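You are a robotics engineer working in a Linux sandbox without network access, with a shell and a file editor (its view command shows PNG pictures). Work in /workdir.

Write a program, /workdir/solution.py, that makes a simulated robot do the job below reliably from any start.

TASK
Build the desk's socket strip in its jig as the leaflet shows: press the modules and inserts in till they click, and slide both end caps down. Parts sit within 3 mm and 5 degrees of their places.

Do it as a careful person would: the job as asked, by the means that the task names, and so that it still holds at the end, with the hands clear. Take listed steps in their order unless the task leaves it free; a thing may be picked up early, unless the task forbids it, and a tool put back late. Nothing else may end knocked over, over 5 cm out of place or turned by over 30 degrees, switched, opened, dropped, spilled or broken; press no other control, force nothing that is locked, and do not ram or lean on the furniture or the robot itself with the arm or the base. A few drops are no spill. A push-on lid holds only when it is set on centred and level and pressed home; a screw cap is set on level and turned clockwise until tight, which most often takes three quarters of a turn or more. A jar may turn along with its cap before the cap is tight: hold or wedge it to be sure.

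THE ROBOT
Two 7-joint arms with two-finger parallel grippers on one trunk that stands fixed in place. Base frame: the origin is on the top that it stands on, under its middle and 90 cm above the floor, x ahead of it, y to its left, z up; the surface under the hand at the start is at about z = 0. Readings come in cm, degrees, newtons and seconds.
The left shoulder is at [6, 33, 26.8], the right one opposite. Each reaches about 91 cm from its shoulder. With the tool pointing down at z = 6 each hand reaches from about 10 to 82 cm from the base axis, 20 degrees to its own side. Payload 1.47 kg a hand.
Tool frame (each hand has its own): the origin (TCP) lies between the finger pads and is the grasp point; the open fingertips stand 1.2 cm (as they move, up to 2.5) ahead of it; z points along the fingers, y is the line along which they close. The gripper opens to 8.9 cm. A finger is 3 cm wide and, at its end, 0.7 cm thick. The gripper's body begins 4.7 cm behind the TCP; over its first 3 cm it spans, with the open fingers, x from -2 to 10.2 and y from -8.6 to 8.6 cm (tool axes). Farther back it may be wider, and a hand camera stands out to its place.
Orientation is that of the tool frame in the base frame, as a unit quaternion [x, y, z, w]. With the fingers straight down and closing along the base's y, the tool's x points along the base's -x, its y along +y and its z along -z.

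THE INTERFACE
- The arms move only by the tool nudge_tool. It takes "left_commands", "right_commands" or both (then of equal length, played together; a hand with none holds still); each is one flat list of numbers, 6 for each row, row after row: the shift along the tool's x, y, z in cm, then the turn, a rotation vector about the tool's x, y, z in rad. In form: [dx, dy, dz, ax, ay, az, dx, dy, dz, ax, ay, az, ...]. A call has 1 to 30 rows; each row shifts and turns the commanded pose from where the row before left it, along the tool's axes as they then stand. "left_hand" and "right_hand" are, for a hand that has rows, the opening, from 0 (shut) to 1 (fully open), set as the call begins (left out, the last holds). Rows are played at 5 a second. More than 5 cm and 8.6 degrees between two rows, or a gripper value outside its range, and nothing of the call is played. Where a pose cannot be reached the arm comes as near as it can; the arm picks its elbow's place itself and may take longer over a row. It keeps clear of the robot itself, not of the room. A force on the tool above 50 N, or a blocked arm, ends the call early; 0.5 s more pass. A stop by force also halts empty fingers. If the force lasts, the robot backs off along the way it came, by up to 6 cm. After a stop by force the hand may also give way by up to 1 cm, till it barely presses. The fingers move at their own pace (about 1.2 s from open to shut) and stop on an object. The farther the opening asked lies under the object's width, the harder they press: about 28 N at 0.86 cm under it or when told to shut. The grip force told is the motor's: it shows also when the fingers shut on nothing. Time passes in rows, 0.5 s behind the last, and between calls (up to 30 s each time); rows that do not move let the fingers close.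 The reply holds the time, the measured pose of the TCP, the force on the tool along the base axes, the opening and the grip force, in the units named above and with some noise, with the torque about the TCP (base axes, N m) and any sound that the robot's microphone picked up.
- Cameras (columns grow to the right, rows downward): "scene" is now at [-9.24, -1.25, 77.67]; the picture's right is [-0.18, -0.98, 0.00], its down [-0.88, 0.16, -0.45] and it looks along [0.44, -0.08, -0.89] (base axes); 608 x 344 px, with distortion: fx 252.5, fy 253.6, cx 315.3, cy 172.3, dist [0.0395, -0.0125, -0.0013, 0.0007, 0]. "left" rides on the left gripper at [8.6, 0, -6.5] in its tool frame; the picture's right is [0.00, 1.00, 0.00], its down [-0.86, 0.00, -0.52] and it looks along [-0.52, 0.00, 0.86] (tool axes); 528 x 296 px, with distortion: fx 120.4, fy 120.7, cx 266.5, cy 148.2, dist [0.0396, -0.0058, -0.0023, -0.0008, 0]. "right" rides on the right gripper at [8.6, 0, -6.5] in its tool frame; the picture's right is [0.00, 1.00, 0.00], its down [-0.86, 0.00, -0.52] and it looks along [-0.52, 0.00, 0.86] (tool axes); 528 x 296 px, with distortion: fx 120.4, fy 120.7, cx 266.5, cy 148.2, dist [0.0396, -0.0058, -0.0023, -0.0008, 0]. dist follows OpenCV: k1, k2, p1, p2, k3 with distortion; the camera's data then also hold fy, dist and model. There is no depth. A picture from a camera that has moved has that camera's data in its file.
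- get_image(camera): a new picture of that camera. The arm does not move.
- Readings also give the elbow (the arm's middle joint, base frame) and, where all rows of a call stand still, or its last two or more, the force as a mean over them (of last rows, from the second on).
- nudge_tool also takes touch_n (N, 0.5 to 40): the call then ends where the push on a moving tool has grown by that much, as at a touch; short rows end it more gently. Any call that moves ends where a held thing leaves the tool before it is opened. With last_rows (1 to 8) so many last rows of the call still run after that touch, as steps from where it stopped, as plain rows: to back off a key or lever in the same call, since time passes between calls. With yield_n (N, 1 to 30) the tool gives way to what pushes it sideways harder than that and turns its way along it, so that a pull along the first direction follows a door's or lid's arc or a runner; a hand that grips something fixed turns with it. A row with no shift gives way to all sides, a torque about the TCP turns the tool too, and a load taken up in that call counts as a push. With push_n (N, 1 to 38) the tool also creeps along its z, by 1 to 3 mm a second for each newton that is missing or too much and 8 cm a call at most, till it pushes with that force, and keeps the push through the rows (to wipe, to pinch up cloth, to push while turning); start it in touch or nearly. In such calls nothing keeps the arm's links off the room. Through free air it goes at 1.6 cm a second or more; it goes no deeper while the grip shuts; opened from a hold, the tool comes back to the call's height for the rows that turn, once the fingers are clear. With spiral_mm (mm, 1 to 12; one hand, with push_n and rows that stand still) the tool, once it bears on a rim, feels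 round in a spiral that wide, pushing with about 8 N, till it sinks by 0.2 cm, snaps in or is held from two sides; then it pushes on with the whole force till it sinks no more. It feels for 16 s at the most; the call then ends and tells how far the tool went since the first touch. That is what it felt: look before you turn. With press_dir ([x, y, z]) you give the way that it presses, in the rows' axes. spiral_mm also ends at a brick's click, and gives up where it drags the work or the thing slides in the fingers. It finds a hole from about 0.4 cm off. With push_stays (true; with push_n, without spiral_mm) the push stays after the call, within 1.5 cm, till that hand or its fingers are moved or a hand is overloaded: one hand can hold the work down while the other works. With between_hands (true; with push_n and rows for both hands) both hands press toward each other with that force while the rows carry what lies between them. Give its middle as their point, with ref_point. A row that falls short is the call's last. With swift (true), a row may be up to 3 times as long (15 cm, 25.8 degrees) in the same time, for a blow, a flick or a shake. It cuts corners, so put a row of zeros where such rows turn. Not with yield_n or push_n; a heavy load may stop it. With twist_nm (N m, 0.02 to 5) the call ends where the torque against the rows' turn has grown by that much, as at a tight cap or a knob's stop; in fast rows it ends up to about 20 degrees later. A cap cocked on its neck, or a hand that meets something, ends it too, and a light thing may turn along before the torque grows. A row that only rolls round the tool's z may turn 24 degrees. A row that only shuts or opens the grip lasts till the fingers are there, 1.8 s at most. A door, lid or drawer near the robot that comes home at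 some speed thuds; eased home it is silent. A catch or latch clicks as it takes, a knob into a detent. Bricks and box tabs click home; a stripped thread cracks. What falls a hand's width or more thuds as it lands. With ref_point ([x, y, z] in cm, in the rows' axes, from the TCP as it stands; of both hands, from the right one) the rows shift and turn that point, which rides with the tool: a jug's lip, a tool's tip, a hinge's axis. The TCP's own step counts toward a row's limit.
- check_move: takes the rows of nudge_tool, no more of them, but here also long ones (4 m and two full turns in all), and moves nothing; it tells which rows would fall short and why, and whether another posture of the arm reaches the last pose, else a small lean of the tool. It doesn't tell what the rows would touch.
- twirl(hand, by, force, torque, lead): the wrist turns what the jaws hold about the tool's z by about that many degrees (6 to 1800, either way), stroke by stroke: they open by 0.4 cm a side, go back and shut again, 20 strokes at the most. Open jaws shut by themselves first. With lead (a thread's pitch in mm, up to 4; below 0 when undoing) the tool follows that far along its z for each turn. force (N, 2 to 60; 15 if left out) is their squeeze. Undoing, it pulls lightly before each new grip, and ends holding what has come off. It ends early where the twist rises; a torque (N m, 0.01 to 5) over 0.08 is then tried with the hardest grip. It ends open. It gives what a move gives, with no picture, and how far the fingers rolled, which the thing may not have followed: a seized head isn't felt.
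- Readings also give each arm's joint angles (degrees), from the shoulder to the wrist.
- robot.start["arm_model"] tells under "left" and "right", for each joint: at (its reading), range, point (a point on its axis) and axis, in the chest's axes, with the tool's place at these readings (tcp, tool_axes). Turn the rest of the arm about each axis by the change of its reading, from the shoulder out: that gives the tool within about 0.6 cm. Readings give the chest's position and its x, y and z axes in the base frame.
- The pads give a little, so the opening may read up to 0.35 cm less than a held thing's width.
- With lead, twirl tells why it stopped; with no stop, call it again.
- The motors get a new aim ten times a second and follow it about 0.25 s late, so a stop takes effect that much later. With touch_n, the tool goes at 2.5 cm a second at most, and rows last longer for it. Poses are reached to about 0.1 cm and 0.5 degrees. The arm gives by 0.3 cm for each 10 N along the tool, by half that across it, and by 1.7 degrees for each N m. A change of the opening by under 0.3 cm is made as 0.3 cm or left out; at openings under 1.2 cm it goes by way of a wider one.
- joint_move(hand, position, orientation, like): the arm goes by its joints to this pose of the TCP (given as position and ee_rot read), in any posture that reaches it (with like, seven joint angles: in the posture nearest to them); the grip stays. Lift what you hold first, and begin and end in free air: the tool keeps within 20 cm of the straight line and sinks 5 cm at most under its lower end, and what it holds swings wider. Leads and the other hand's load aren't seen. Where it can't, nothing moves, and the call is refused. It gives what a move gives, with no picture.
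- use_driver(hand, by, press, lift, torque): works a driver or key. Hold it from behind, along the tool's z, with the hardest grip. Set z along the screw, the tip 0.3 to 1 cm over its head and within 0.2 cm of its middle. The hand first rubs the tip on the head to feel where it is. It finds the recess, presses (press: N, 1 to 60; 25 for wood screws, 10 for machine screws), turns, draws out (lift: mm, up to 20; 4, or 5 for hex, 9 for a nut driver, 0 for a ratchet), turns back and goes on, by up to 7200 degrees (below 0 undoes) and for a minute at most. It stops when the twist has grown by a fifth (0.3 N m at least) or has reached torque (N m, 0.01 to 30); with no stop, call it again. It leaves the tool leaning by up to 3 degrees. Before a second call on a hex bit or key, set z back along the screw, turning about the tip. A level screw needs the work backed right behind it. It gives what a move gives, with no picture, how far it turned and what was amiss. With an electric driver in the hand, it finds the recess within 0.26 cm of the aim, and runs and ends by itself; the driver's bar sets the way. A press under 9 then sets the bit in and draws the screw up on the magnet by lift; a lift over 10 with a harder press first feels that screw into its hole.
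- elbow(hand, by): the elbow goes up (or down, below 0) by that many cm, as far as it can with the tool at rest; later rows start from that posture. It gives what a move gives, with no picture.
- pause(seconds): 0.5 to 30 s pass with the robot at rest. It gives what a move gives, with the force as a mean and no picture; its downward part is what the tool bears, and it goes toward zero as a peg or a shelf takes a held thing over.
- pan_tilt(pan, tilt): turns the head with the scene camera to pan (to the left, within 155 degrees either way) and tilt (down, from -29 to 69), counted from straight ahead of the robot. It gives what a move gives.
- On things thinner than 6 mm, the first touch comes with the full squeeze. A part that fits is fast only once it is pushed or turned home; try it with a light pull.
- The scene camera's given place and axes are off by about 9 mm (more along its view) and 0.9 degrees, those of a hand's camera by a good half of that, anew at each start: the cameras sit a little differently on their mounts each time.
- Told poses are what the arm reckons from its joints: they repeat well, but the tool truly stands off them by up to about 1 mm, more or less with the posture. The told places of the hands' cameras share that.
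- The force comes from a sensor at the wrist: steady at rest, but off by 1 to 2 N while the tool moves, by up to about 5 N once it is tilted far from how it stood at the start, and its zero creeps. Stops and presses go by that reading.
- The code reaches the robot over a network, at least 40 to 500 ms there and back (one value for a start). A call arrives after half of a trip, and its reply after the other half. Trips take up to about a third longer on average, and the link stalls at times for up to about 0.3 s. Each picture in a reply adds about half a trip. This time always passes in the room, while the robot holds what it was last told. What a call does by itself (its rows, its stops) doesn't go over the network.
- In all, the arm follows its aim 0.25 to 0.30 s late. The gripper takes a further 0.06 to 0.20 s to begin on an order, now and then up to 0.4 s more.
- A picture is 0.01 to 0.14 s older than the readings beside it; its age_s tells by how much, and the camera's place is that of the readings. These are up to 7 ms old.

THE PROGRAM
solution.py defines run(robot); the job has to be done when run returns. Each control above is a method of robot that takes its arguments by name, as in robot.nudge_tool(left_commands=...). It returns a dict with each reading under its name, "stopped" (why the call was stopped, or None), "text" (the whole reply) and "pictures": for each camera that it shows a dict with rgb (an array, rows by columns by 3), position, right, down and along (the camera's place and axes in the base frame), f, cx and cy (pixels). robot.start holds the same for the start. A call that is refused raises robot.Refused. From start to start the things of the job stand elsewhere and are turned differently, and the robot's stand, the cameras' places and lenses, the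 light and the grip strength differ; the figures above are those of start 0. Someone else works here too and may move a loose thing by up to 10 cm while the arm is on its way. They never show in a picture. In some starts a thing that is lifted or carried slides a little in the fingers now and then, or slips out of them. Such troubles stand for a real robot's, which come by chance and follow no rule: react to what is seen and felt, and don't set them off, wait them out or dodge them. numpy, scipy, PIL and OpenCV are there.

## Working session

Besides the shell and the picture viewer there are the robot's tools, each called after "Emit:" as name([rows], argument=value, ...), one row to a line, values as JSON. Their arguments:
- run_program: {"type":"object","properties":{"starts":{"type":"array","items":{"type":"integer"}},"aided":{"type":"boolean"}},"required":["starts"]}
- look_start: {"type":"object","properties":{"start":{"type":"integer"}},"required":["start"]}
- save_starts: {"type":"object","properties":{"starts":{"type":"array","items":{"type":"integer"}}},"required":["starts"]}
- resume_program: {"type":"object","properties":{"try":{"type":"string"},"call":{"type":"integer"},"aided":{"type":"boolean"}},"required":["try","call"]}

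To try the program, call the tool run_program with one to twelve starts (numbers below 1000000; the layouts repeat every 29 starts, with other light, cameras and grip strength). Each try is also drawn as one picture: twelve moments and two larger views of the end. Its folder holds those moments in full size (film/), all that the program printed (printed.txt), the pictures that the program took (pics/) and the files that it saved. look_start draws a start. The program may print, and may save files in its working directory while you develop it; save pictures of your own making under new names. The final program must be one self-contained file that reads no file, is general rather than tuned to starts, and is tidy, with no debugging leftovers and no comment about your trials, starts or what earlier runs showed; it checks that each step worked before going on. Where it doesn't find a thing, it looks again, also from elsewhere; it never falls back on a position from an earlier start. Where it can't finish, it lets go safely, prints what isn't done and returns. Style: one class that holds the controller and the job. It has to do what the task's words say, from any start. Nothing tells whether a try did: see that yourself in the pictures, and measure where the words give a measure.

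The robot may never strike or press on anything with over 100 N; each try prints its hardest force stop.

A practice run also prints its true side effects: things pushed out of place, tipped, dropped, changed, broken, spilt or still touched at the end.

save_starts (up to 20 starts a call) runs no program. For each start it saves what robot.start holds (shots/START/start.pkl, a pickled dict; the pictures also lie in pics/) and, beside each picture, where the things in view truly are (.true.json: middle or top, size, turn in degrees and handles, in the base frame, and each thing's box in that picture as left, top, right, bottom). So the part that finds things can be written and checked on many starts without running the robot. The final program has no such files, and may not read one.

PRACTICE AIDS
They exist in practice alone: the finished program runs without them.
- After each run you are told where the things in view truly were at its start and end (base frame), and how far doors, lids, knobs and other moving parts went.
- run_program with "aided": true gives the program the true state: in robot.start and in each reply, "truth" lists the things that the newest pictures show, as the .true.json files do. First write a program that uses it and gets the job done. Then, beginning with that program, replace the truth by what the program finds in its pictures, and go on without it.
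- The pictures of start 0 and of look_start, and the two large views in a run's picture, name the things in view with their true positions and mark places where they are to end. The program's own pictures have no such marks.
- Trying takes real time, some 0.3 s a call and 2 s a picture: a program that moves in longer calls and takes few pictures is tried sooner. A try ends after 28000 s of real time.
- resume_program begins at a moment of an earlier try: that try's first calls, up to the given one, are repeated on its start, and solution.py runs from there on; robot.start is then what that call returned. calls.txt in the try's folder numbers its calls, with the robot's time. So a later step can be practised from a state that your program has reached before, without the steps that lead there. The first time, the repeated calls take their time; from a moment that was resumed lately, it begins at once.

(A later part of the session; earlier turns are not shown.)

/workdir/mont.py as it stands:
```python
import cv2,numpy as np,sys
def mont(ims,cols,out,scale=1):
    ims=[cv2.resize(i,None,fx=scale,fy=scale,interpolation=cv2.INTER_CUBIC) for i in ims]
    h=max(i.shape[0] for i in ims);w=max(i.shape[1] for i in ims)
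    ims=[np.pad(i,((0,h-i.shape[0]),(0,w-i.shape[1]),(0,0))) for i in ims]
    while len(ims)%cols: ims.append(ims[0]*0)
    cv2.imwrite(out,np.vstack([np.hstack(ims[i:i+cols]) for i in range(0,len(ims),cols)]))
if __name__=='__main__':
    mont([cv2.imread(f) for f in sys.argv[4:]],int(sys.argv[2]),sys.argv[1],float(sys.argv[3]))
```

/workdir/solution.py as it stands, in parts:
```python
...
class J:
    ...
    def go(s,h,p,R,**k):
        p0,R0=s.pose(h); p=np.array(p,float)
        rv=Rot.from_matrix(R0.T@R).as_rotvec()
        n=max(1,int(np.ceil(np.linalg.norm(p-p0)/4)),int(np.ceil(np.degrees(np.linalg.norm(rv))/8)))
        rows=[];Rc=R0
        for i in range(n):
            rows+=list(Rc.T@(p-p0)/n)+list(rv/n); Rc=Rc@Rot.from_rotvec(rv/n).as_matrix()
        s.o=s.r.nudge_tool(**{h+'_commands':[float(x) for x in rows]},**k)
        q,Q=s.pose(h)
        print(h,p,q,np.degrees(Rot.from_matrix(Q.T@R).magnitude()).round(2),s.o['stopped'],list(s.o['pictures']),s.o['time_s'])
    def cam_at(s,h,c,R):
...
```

View /tmp/a.png

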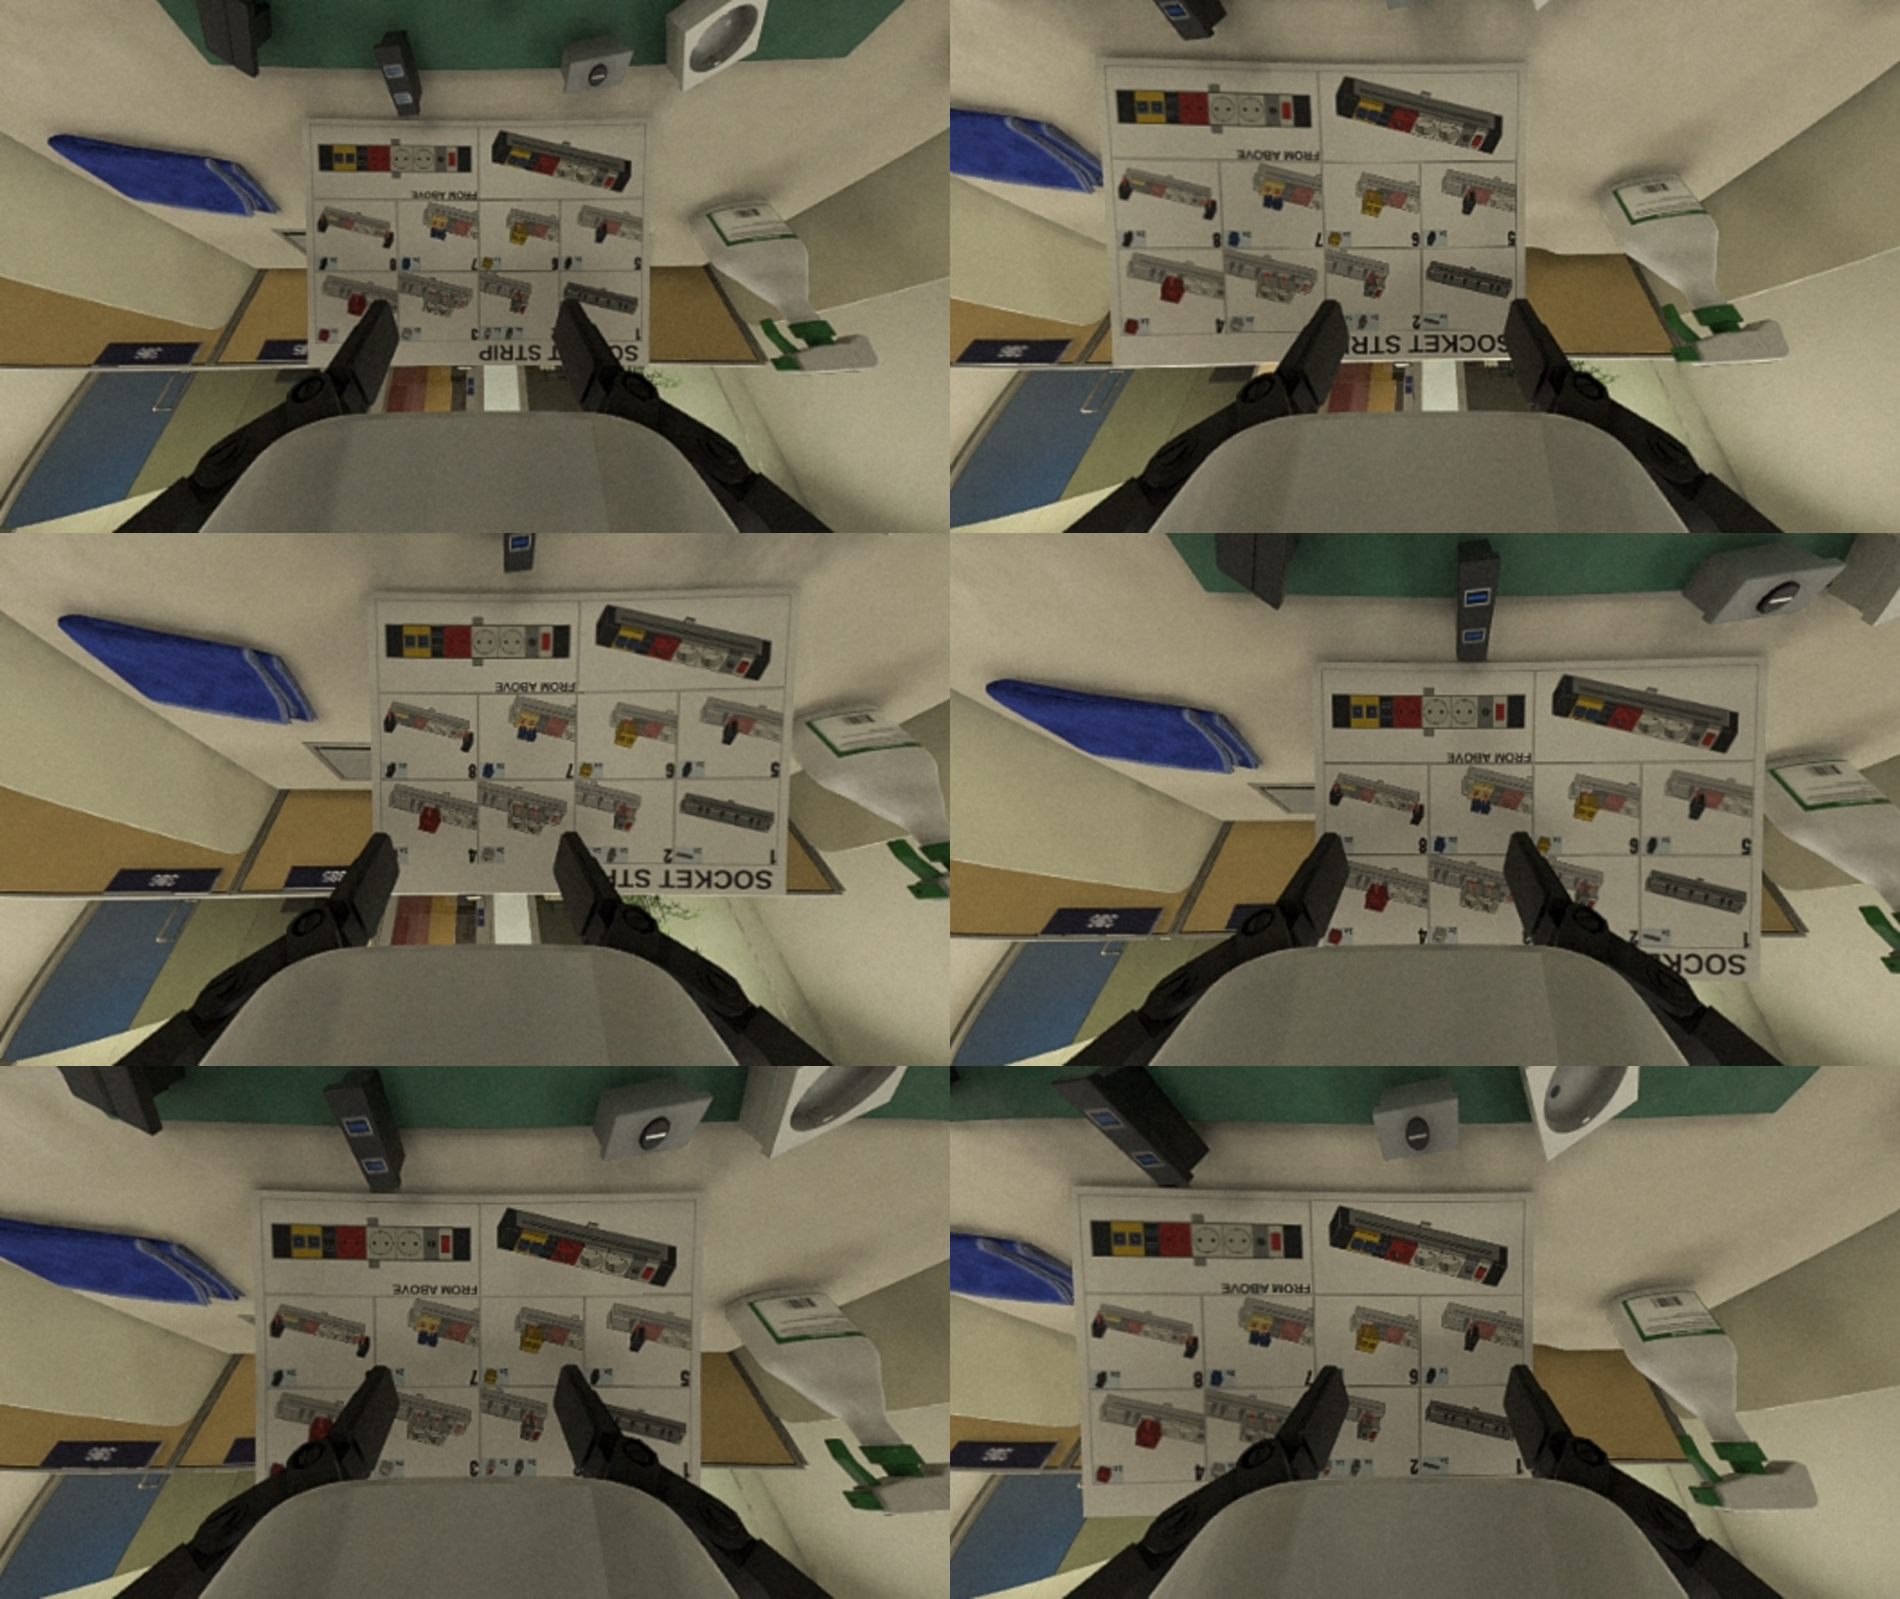

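View /tmp/b.png

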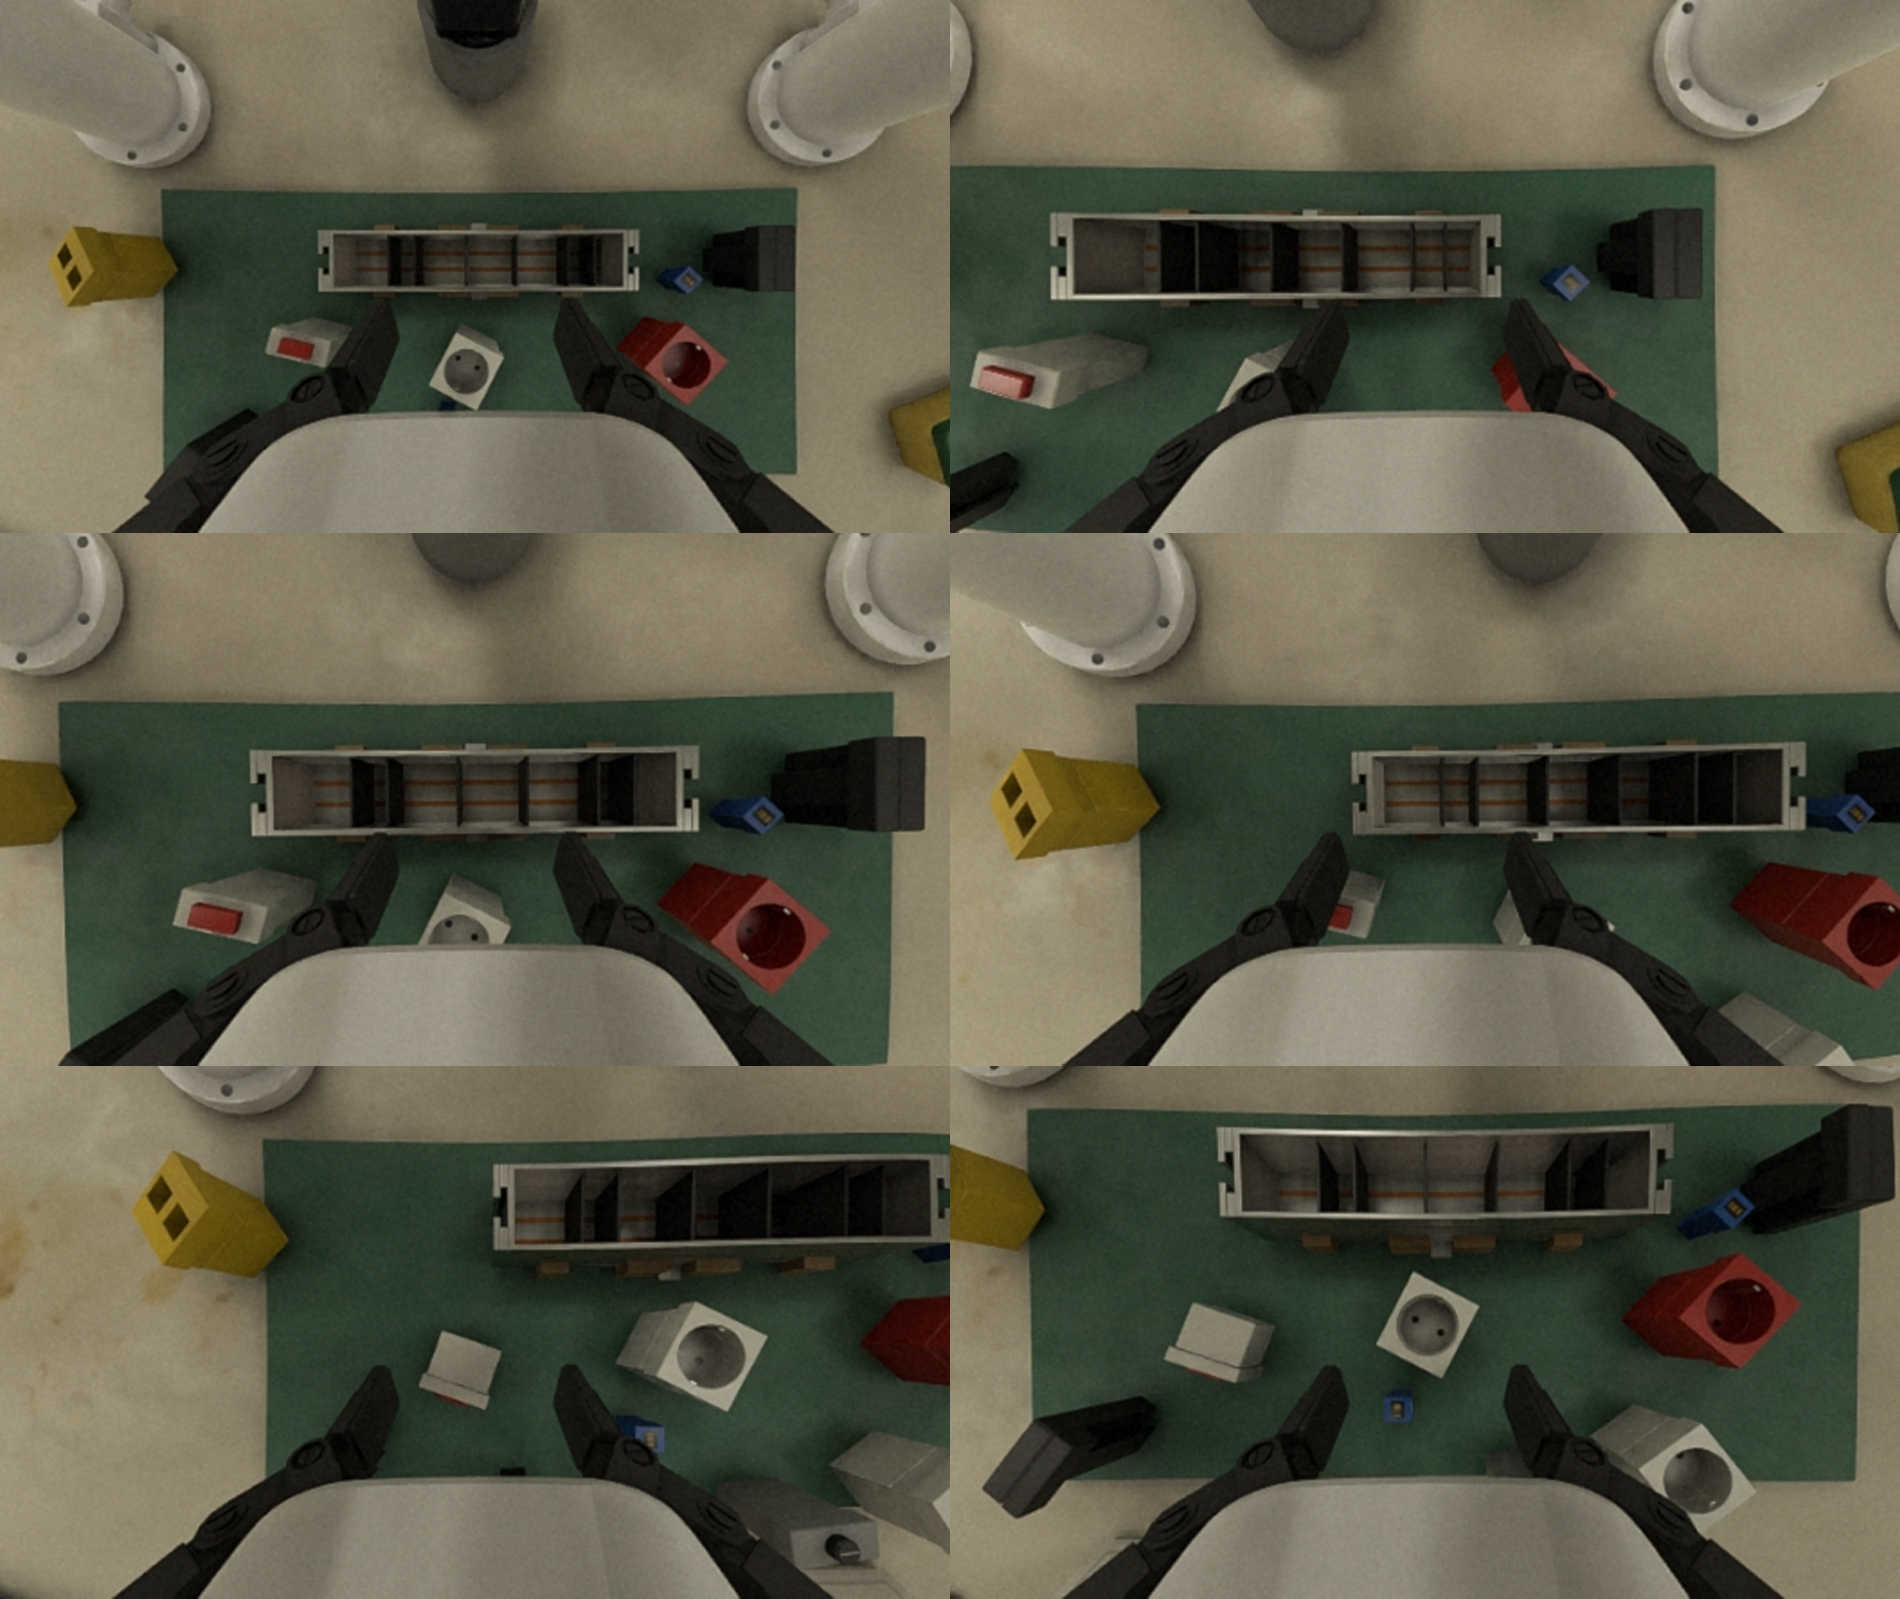

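View /workdir/runs/003_start0/film.png

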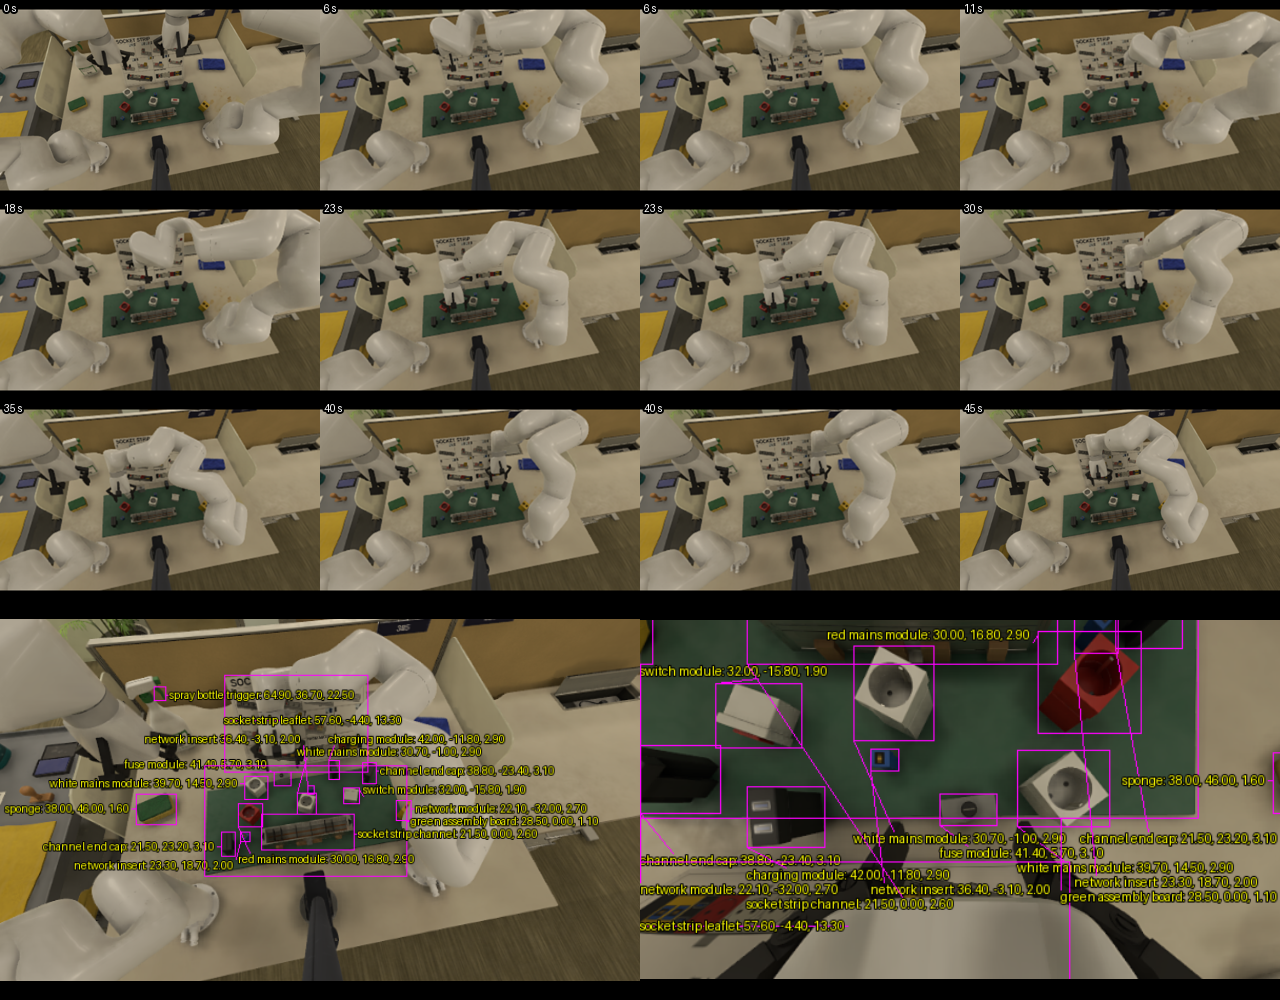

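```bash
cd /workdir; cat > cam.py <<'E'
import numpy as np, cv2, json, pickle
def proj(p,X):
    X=np.asarray(X,float); d=X-np.array(p['position'])
    z=d@np.array(p['along']); x=d@np.array(p['right'])/z; y=d@np.array(p['down'])/z
    k1,k2,p1,p2,k3=p['dist']; r2=x*x+y*y; s=1+r2*(k1+r2*(k2+r2*k3))
    u=x*s+2*p1*x*y+p2*(r2+2*x*x); v=y*s+p1*(r2+2*y*y)+2*p2*x*y
    return np.stack([p['f']*u+p['cx'],p.get('fy',p['f'])*v+p['cy']],-1)
def truth(s):
    T={}
    for c in ['scene','left','right']:
        for t in json.load(open(f'shots/{s}/pics/000_{c}.true.json'))['things']:
            T[(t['name'],tuple(t['centre']))]=t
    return list(T.values())
def start(s): return pickle.load(open(f'shots/{s}/start.pkl','rb'))
def loadpic(f):
    p=json.load(open(f[:-4]+'.json')); p['rgb']=cv2.imread(f)[:,:,::-1].copy(); return p
def rect(p,o,ex,ey,w,h,res):
    u,v=np.meshgrid((np.arange(int(w*res))+.5)/res-w/2,(np.arange(int(h*res))+.5)/res-h/2)
    X=np.array(o)+u[...,None]*np.array(ex)+v[...,None]*np.array(ey)
    m=proj(p,X).astype(np.float32)
    return cv2.remap(p['rgb'],m[...,0],m[...,1],cv2.INTER_CUBIC)[:,:,::-1].copy()
E
cat > /tmp/l.py <<'E'
import sys,os; sys.path.insert(0,'.')
from cam import *; from mont import mont
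ims=[]
for s in sorted(int(x) for x in os.listdir('shots')):
    L=[t for t in truth(s) if 'leaf' in t['name']]
    if not L: continue
    L=L[0]; a=np.radians(L['yaw']); ex=np.array([np.cos(a),np.sin(a),0]); b=np.array([-ex[1],ex[0],0])
    t=np.radians(30); up=b*np.sin(t)+np.array([0,0,np.cos(t)])
    o=np.array([*L['centre'][:2],0])-b*9.65+up*5
    im=rect(start(s)['pictures']['scene'],o,ex,-up,46,13,10)
    cv2.putText(im,str(s),(5,20),0,.7,(0,0,255),2)
    ims.append(im)
mont(ims,4,'/tmp/a.png')
E
python3 /tmp/l.py; F=($(ls runs/003_start0/pics/*right.png)); python3 mont.py /tmp/b.png 2 1.8 ${F[@]:13:6}
```

```text
(no output)
```

View /tmp/a.png

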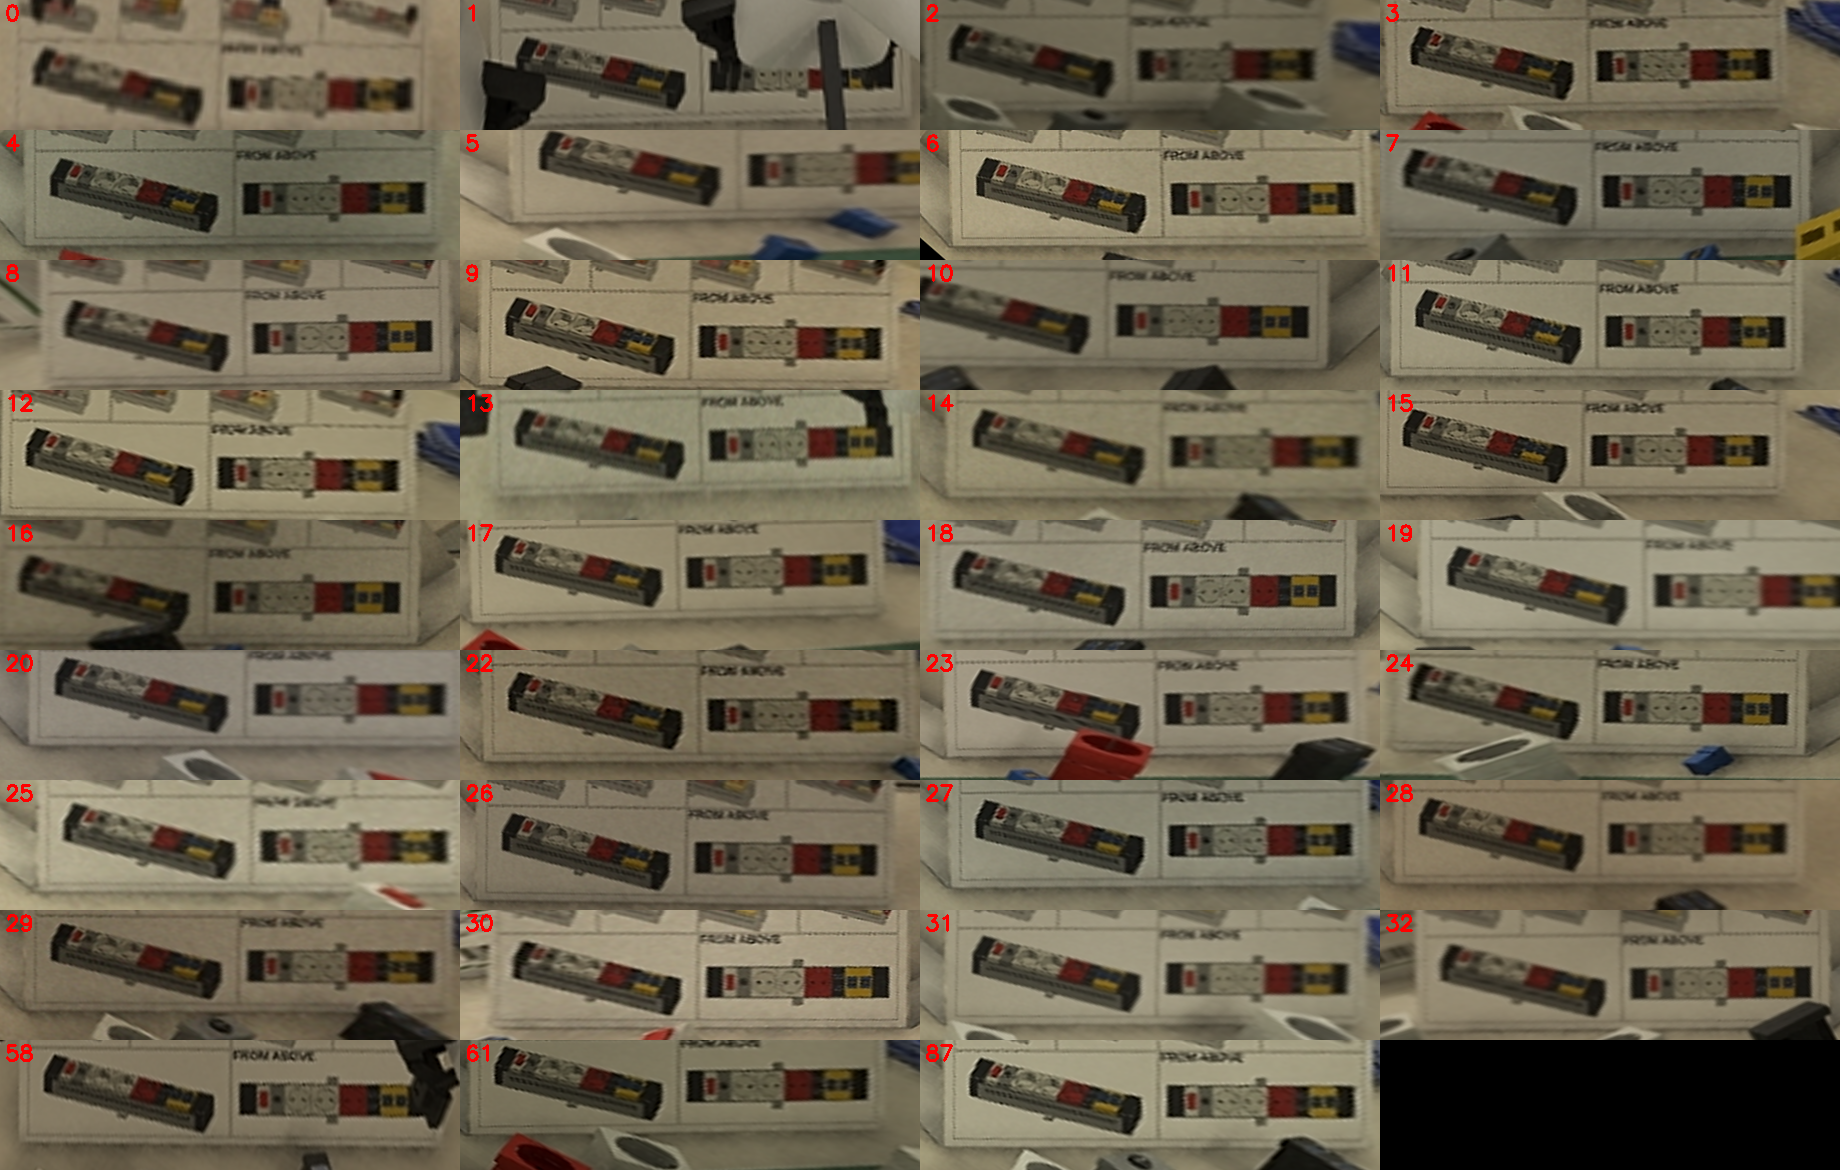

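View /tmp/b.png

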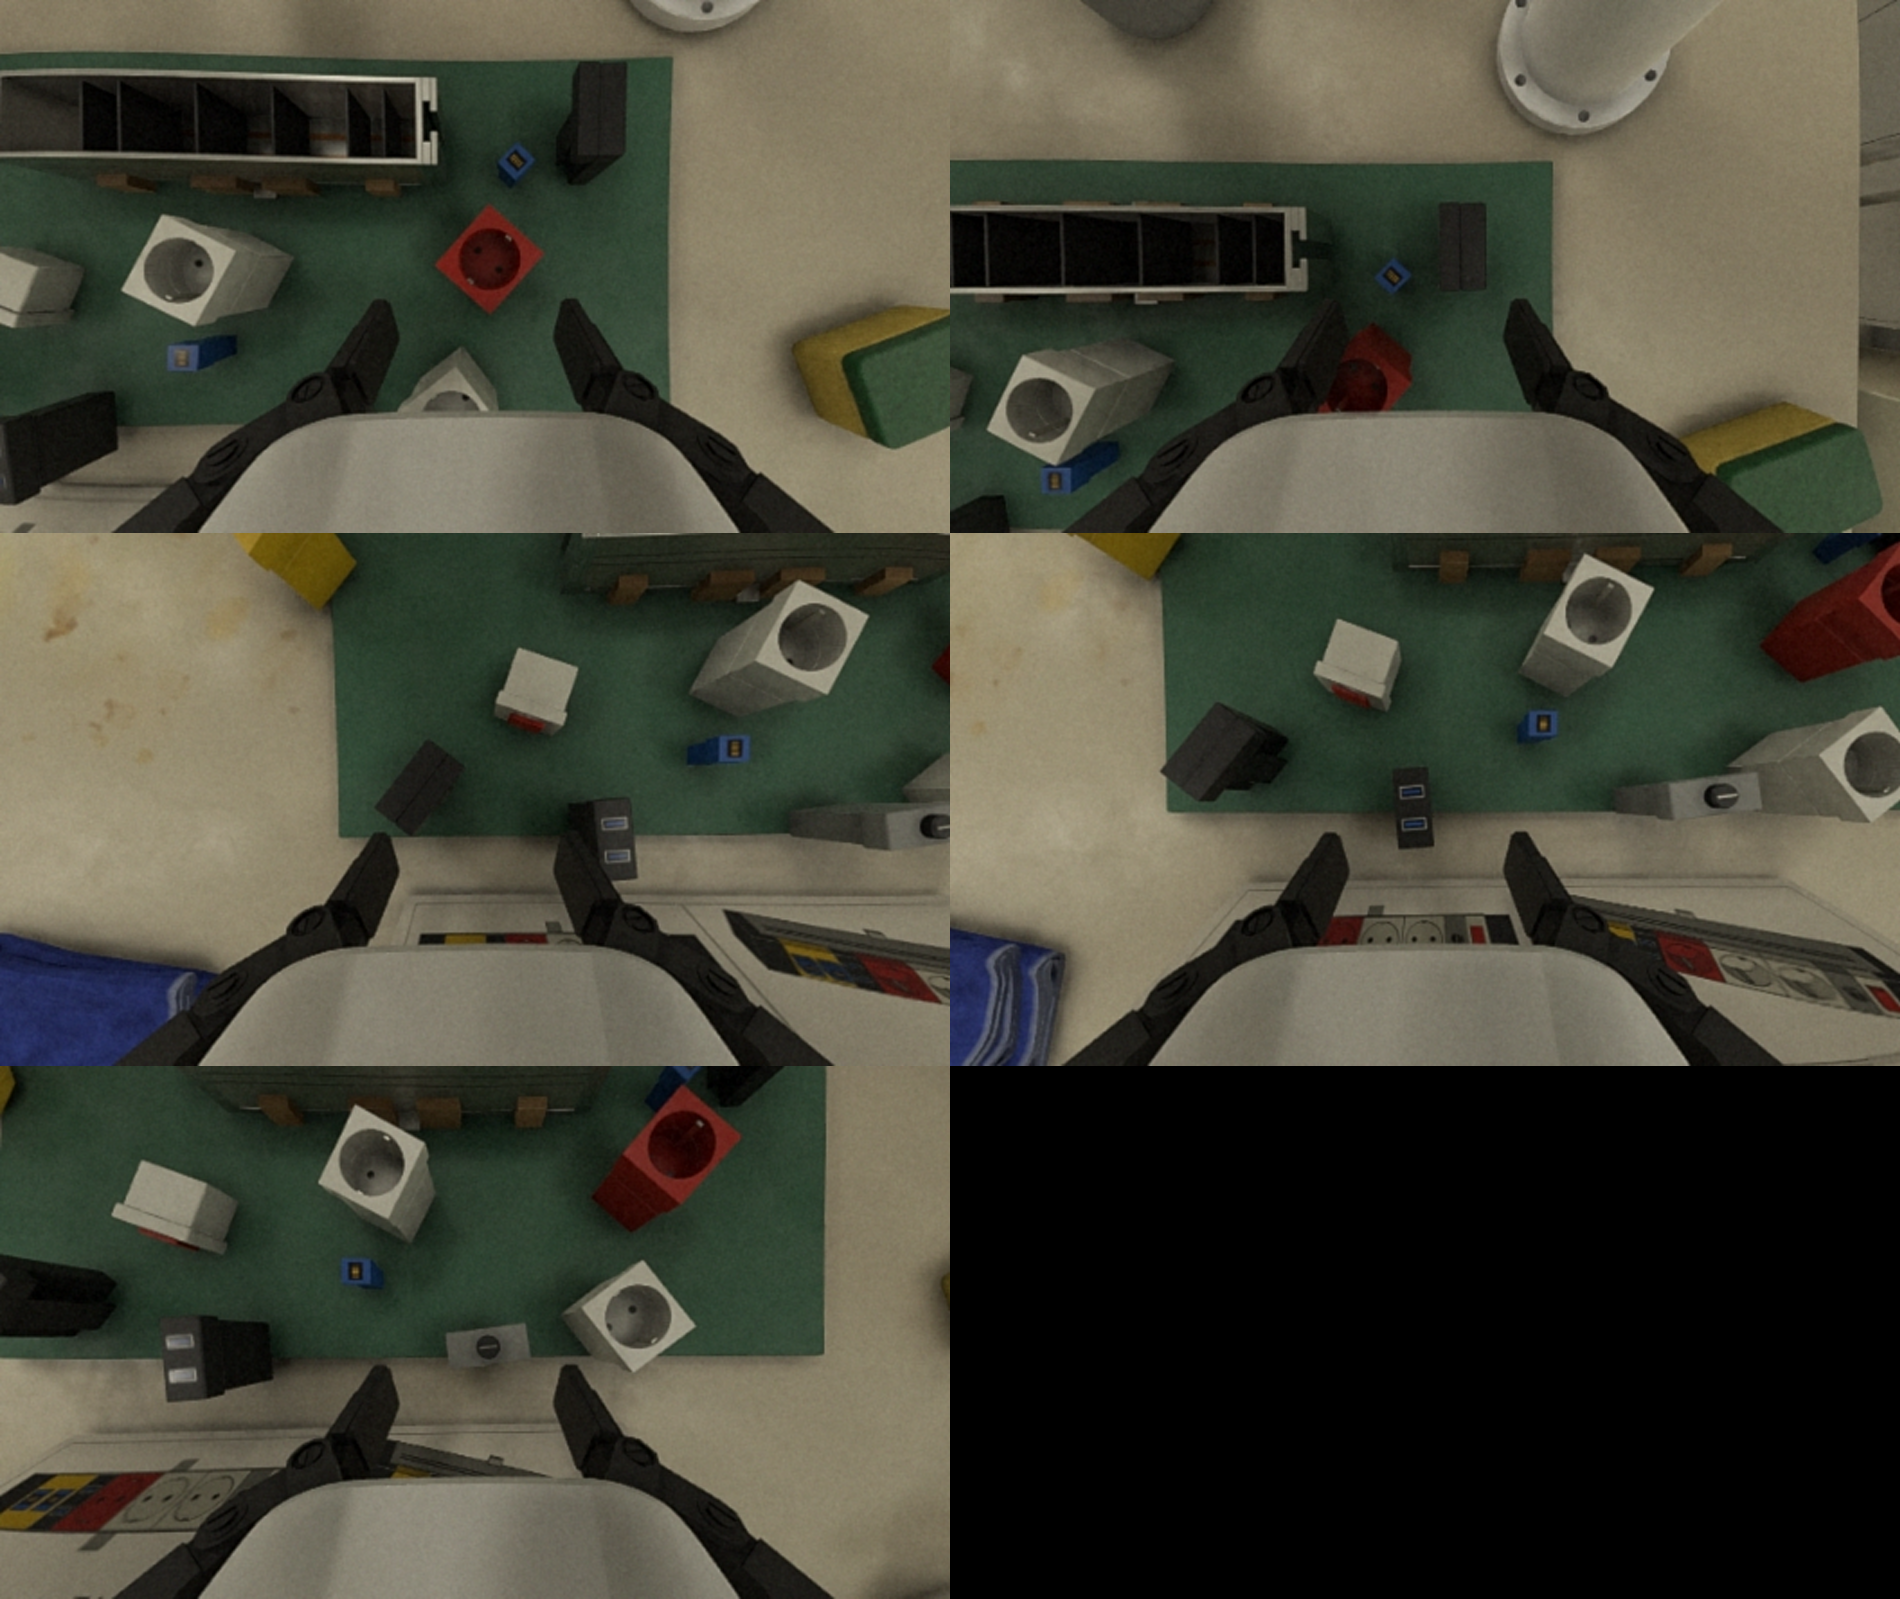

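```bash
cd /workdir; mkdir -p exp; cat > exp/base.py <<'E'
import numpy as np, pickle, json, time
from scipy.spatial.transform import Rotation as Rot
def Rz(d): return Rot.from_euler('z',d,degrees=True).as_matrix()
def Ry(d): return Rot.from_euler('y',d,degrees=True).as_matrix()
def Rx(d): return Rot.from_euler('x',d,degrees=True).as_matrix()
def down(yaw,tilt=0): return Rz(yaw)@Ry(tilt)@np.diag([-1.,1,-1])
def wrap(a): return (a+180)%360-180
SH={'left':np.array([6,33.]),'right':np.array([6,-33.])}
def tip(w): return np.sqrt(5.5**2-(w/2-.9)**2)-2.99
def grid(lo,hi,st=.7):
    a=[np.linspace(l,h,int(np.ceil((h-l)/st))+1) for l,h in zip(lo,hi)]
    return np.stack(np.meshgrid(*a),-1).reshape(-1,3)
def hand_pts(w):
    t=tip(w)
    f=np.vstack([grid([-1.5,w/2,t-4],[1.5,w/2+.9,t]),grid([-1.5,w/2,t-7],[1.5,w/2+4,t-4])])
    return np.vstack([f,f*[1,-1,1],grid([-4,-5,-25],[4,5,-4.7],1.5),grid([6.5,-2,-9],[10.2,2,-5.5])])
def clear(p,R,w,truth):
    P=hand_pts(w)@R.T+p; d=P[:,2].min()-.8
    for t in truth:
        if 'size' not in t or 'board' in t['name']: continue
        q=(P-t['centre'])@Rz(t['yaw'])
        if 'leaf' in t['name']:
            e=-(q[:,1]+9.65)*.866+P[:,2]*.5
            d=min(d,np.maximum(e,abs(q[:,0])-21).min()-1); continue
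        q=np.abs(q)-np.array(t['size'])/2
        d=min(d,(np.linalg.norm(np.maximum(q,0),axis=1)+np.minimum(q.max(1),0)).min())
    for s in SH.values(): d=min(d,np.linalg.norm(P[:,:2]-s,axis=1).min()-9)
    return d
class J:
    def __init__(s,r):
        s.r=r; s.o=r.start; s.log=[]; s.truth=r.start.get('truth')
        if isinstance(s.truth,dict): s.truth=s.truth.get('things',s.truth)
    def pose(s,h):
        return np.array(s.o[h+'_position'],float),Rot.from_quat(s.o[h+'_ee_rot']).as_matrix()
    def az(s,h,p): d=np.array(p[:2])-SH[h]; return np.degrees(np.arctan2(d[1],d[0]))
    def yaw(s,h,p,R):
        y=np.degrees(np.arctan2(-R[0,1],R[1,1])); a=s.az(h,p)
        return a+180+wrap(y-a-180)
    def path(s,h,poses,**k):
        p0,R0=s.pose(h); rows=[]
        for p,R in poses:
            rows.append(list(R0.T@(p-p0))+list(Rot.from_matrix(R0.T@R).as_rotvec())); p0,R0=p,R
        for i in range(0,len(rows),30):
            s.o=s.r.nudge_tool(**{h+'_commands':[float(x) for r in rows[i:i+30] for x in r]},**k)
            if s.o['stopped']: break
    def go(s,h,p,R,step=4,verbose=True,**k):
        p0,R0=s.pose(h); p=np.array(p,float)
        dy=s.yaw(h,p,R)-s.yaw(h,p0,R0)
        if abs(wrap(dy))<5: dy=wrap(dy)
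        rv=Rot.from_matrix((Rz(dy)@R0).T@R).as_rotvec()
        n=max(1,int(np.ceil(np.linalg.norm(p-p0)/step)),int(np.ceil((abs(dy)+np.degrees(np.linalg.norm(rv)))/8.4)))
        s.path(h,[(p0+(p-p0)*t,Rz(dy*t)@R0@Rot.from_rotvec(rv*t).as_matrix()) for t in np.arange(1,n+1)/n],**k)
        q,Q=s.pose(h)
        if verbose: print(h,p.round(2),(q-p).round(2),np.degrees(Rot.from_matrix(Q@R.T).as_rotvec()).round(2),s.o['stopped'],s.o['time_s'],s.o[h+'_joint angles'],s.o[h+'_contact_force'])
    def grip(s,h,w):
        s.o=s.r.nudge_tool(**{h+'_commands':[0.]*6,h+'_hand':float(min(1,w/8.89))})
    def snap(s,h,tag=''):
        o=s.r.get_image(camera=h); p=o['pictures'][h]
        p['tag']=tag; p['hand']=h; p['truth']=o.get('truth'); p['state']={k:v for k,v in s.o.items() if k.startswith(('left','right'))}
        s.log.append(p); return p
    def save(s): pickle.dump(s.log,open('log.pkl','wb'))
E
cat > exp/e2.py <<'E'
def run(robot):
    t0=time.time()
    j=J(robot); h='right'
    print(str(robot.start['truth'])[:300])
    T=j.truth
    j.go('left',[32,25,32],down(0))
    j.go(h,[32,0,20],down(0))
    for i in range(2):
        j.o=robot.nudge_tool(right_commands=[0.]*6); print('zero',j.o['right_position'],j.o['right_ee_rot'])
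    for i in range(3): j.go(h,[32,0,20],down(0))
    for d in [.03]*4+[-.03]*4:
        j.o=robot.nudge_tool(right_commands=[d,0,0,0,0,0]); print('dx',d,j.o['right_position'],j.o['right_ee_rot'])
    print(robot.check_move(right_commands=[14,-27,14,0,0,0, 0,0,0,0,0,3.0]))
    print(robot.check_move(right_commands=[0,0,0,0,0,-3.0,0,60,0,0,0,0])['text'])
    for t in T:
        if not any(k in t['name'] for k in ['module','cap','insert']): continue
        c=np.array(t['centre']); top=t['foot_top_z'][1]
        n=0
        for a in np.arange(0,360,90)+t['yaw']:
            best=None
            for da in [0,-15,15,-30,30]:
              for dist in [0,3,4.5,6]:
                for z in np.arange(3,9,.5):
                    R=down(a+da); cam=c+R[:,0]*dist; p=cam-R[:,0]*8.6; p[2]=z
                    if abs(j.yaw(h,p,R)-j.az(h,p)-180)>160 or not 22<np.linalg.norm(p[:2]-SH[h])<68: continue
                    if clear(p,R,8.88,T)>.6:
                        cost=z+abs(da)*.02+abs(dist-(4.5 if n else 0))*.7
                        if best is None or cost<best[0]: best=(cost,p,R)
                        break
            if best is None: continue
            n+=1
            _,p,R=best
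            j.go(h,[p[0],p[1],10],R,verbose=False); j.go(h,p,R,step=2); j.snap(h,t); j.go(h,[p[0],p[1],10],R,verbose=False)
    j.save(); print('real',time.time()-t0)
E
cat exp/base.py exp/e2.py > solution.py; python3 -c "
import pickle
print(str(pickle.load(open('runs/003_start0/log.pkl','rb'))[0]['truth'])[:300])"
```

```text
[{'name': 'channel end cap', 'centre': [21.5, 23.2, 3.1], 'size': [2.8, 5.2, 4.6], 'yaw': 90.0, 'tilt': 0, 'foot_top_z': [0.8, 5.4]}, {'name': 'channel end cap', 'centre': [38.8, -23.4, 3.1], 'size': [2.8, 5.2, 4.6], 'yaw': -128.0, 'tilt': 0, 'foot_top_z': [0.8, 5.4]}, {'name': 'switch module', 'cen
```

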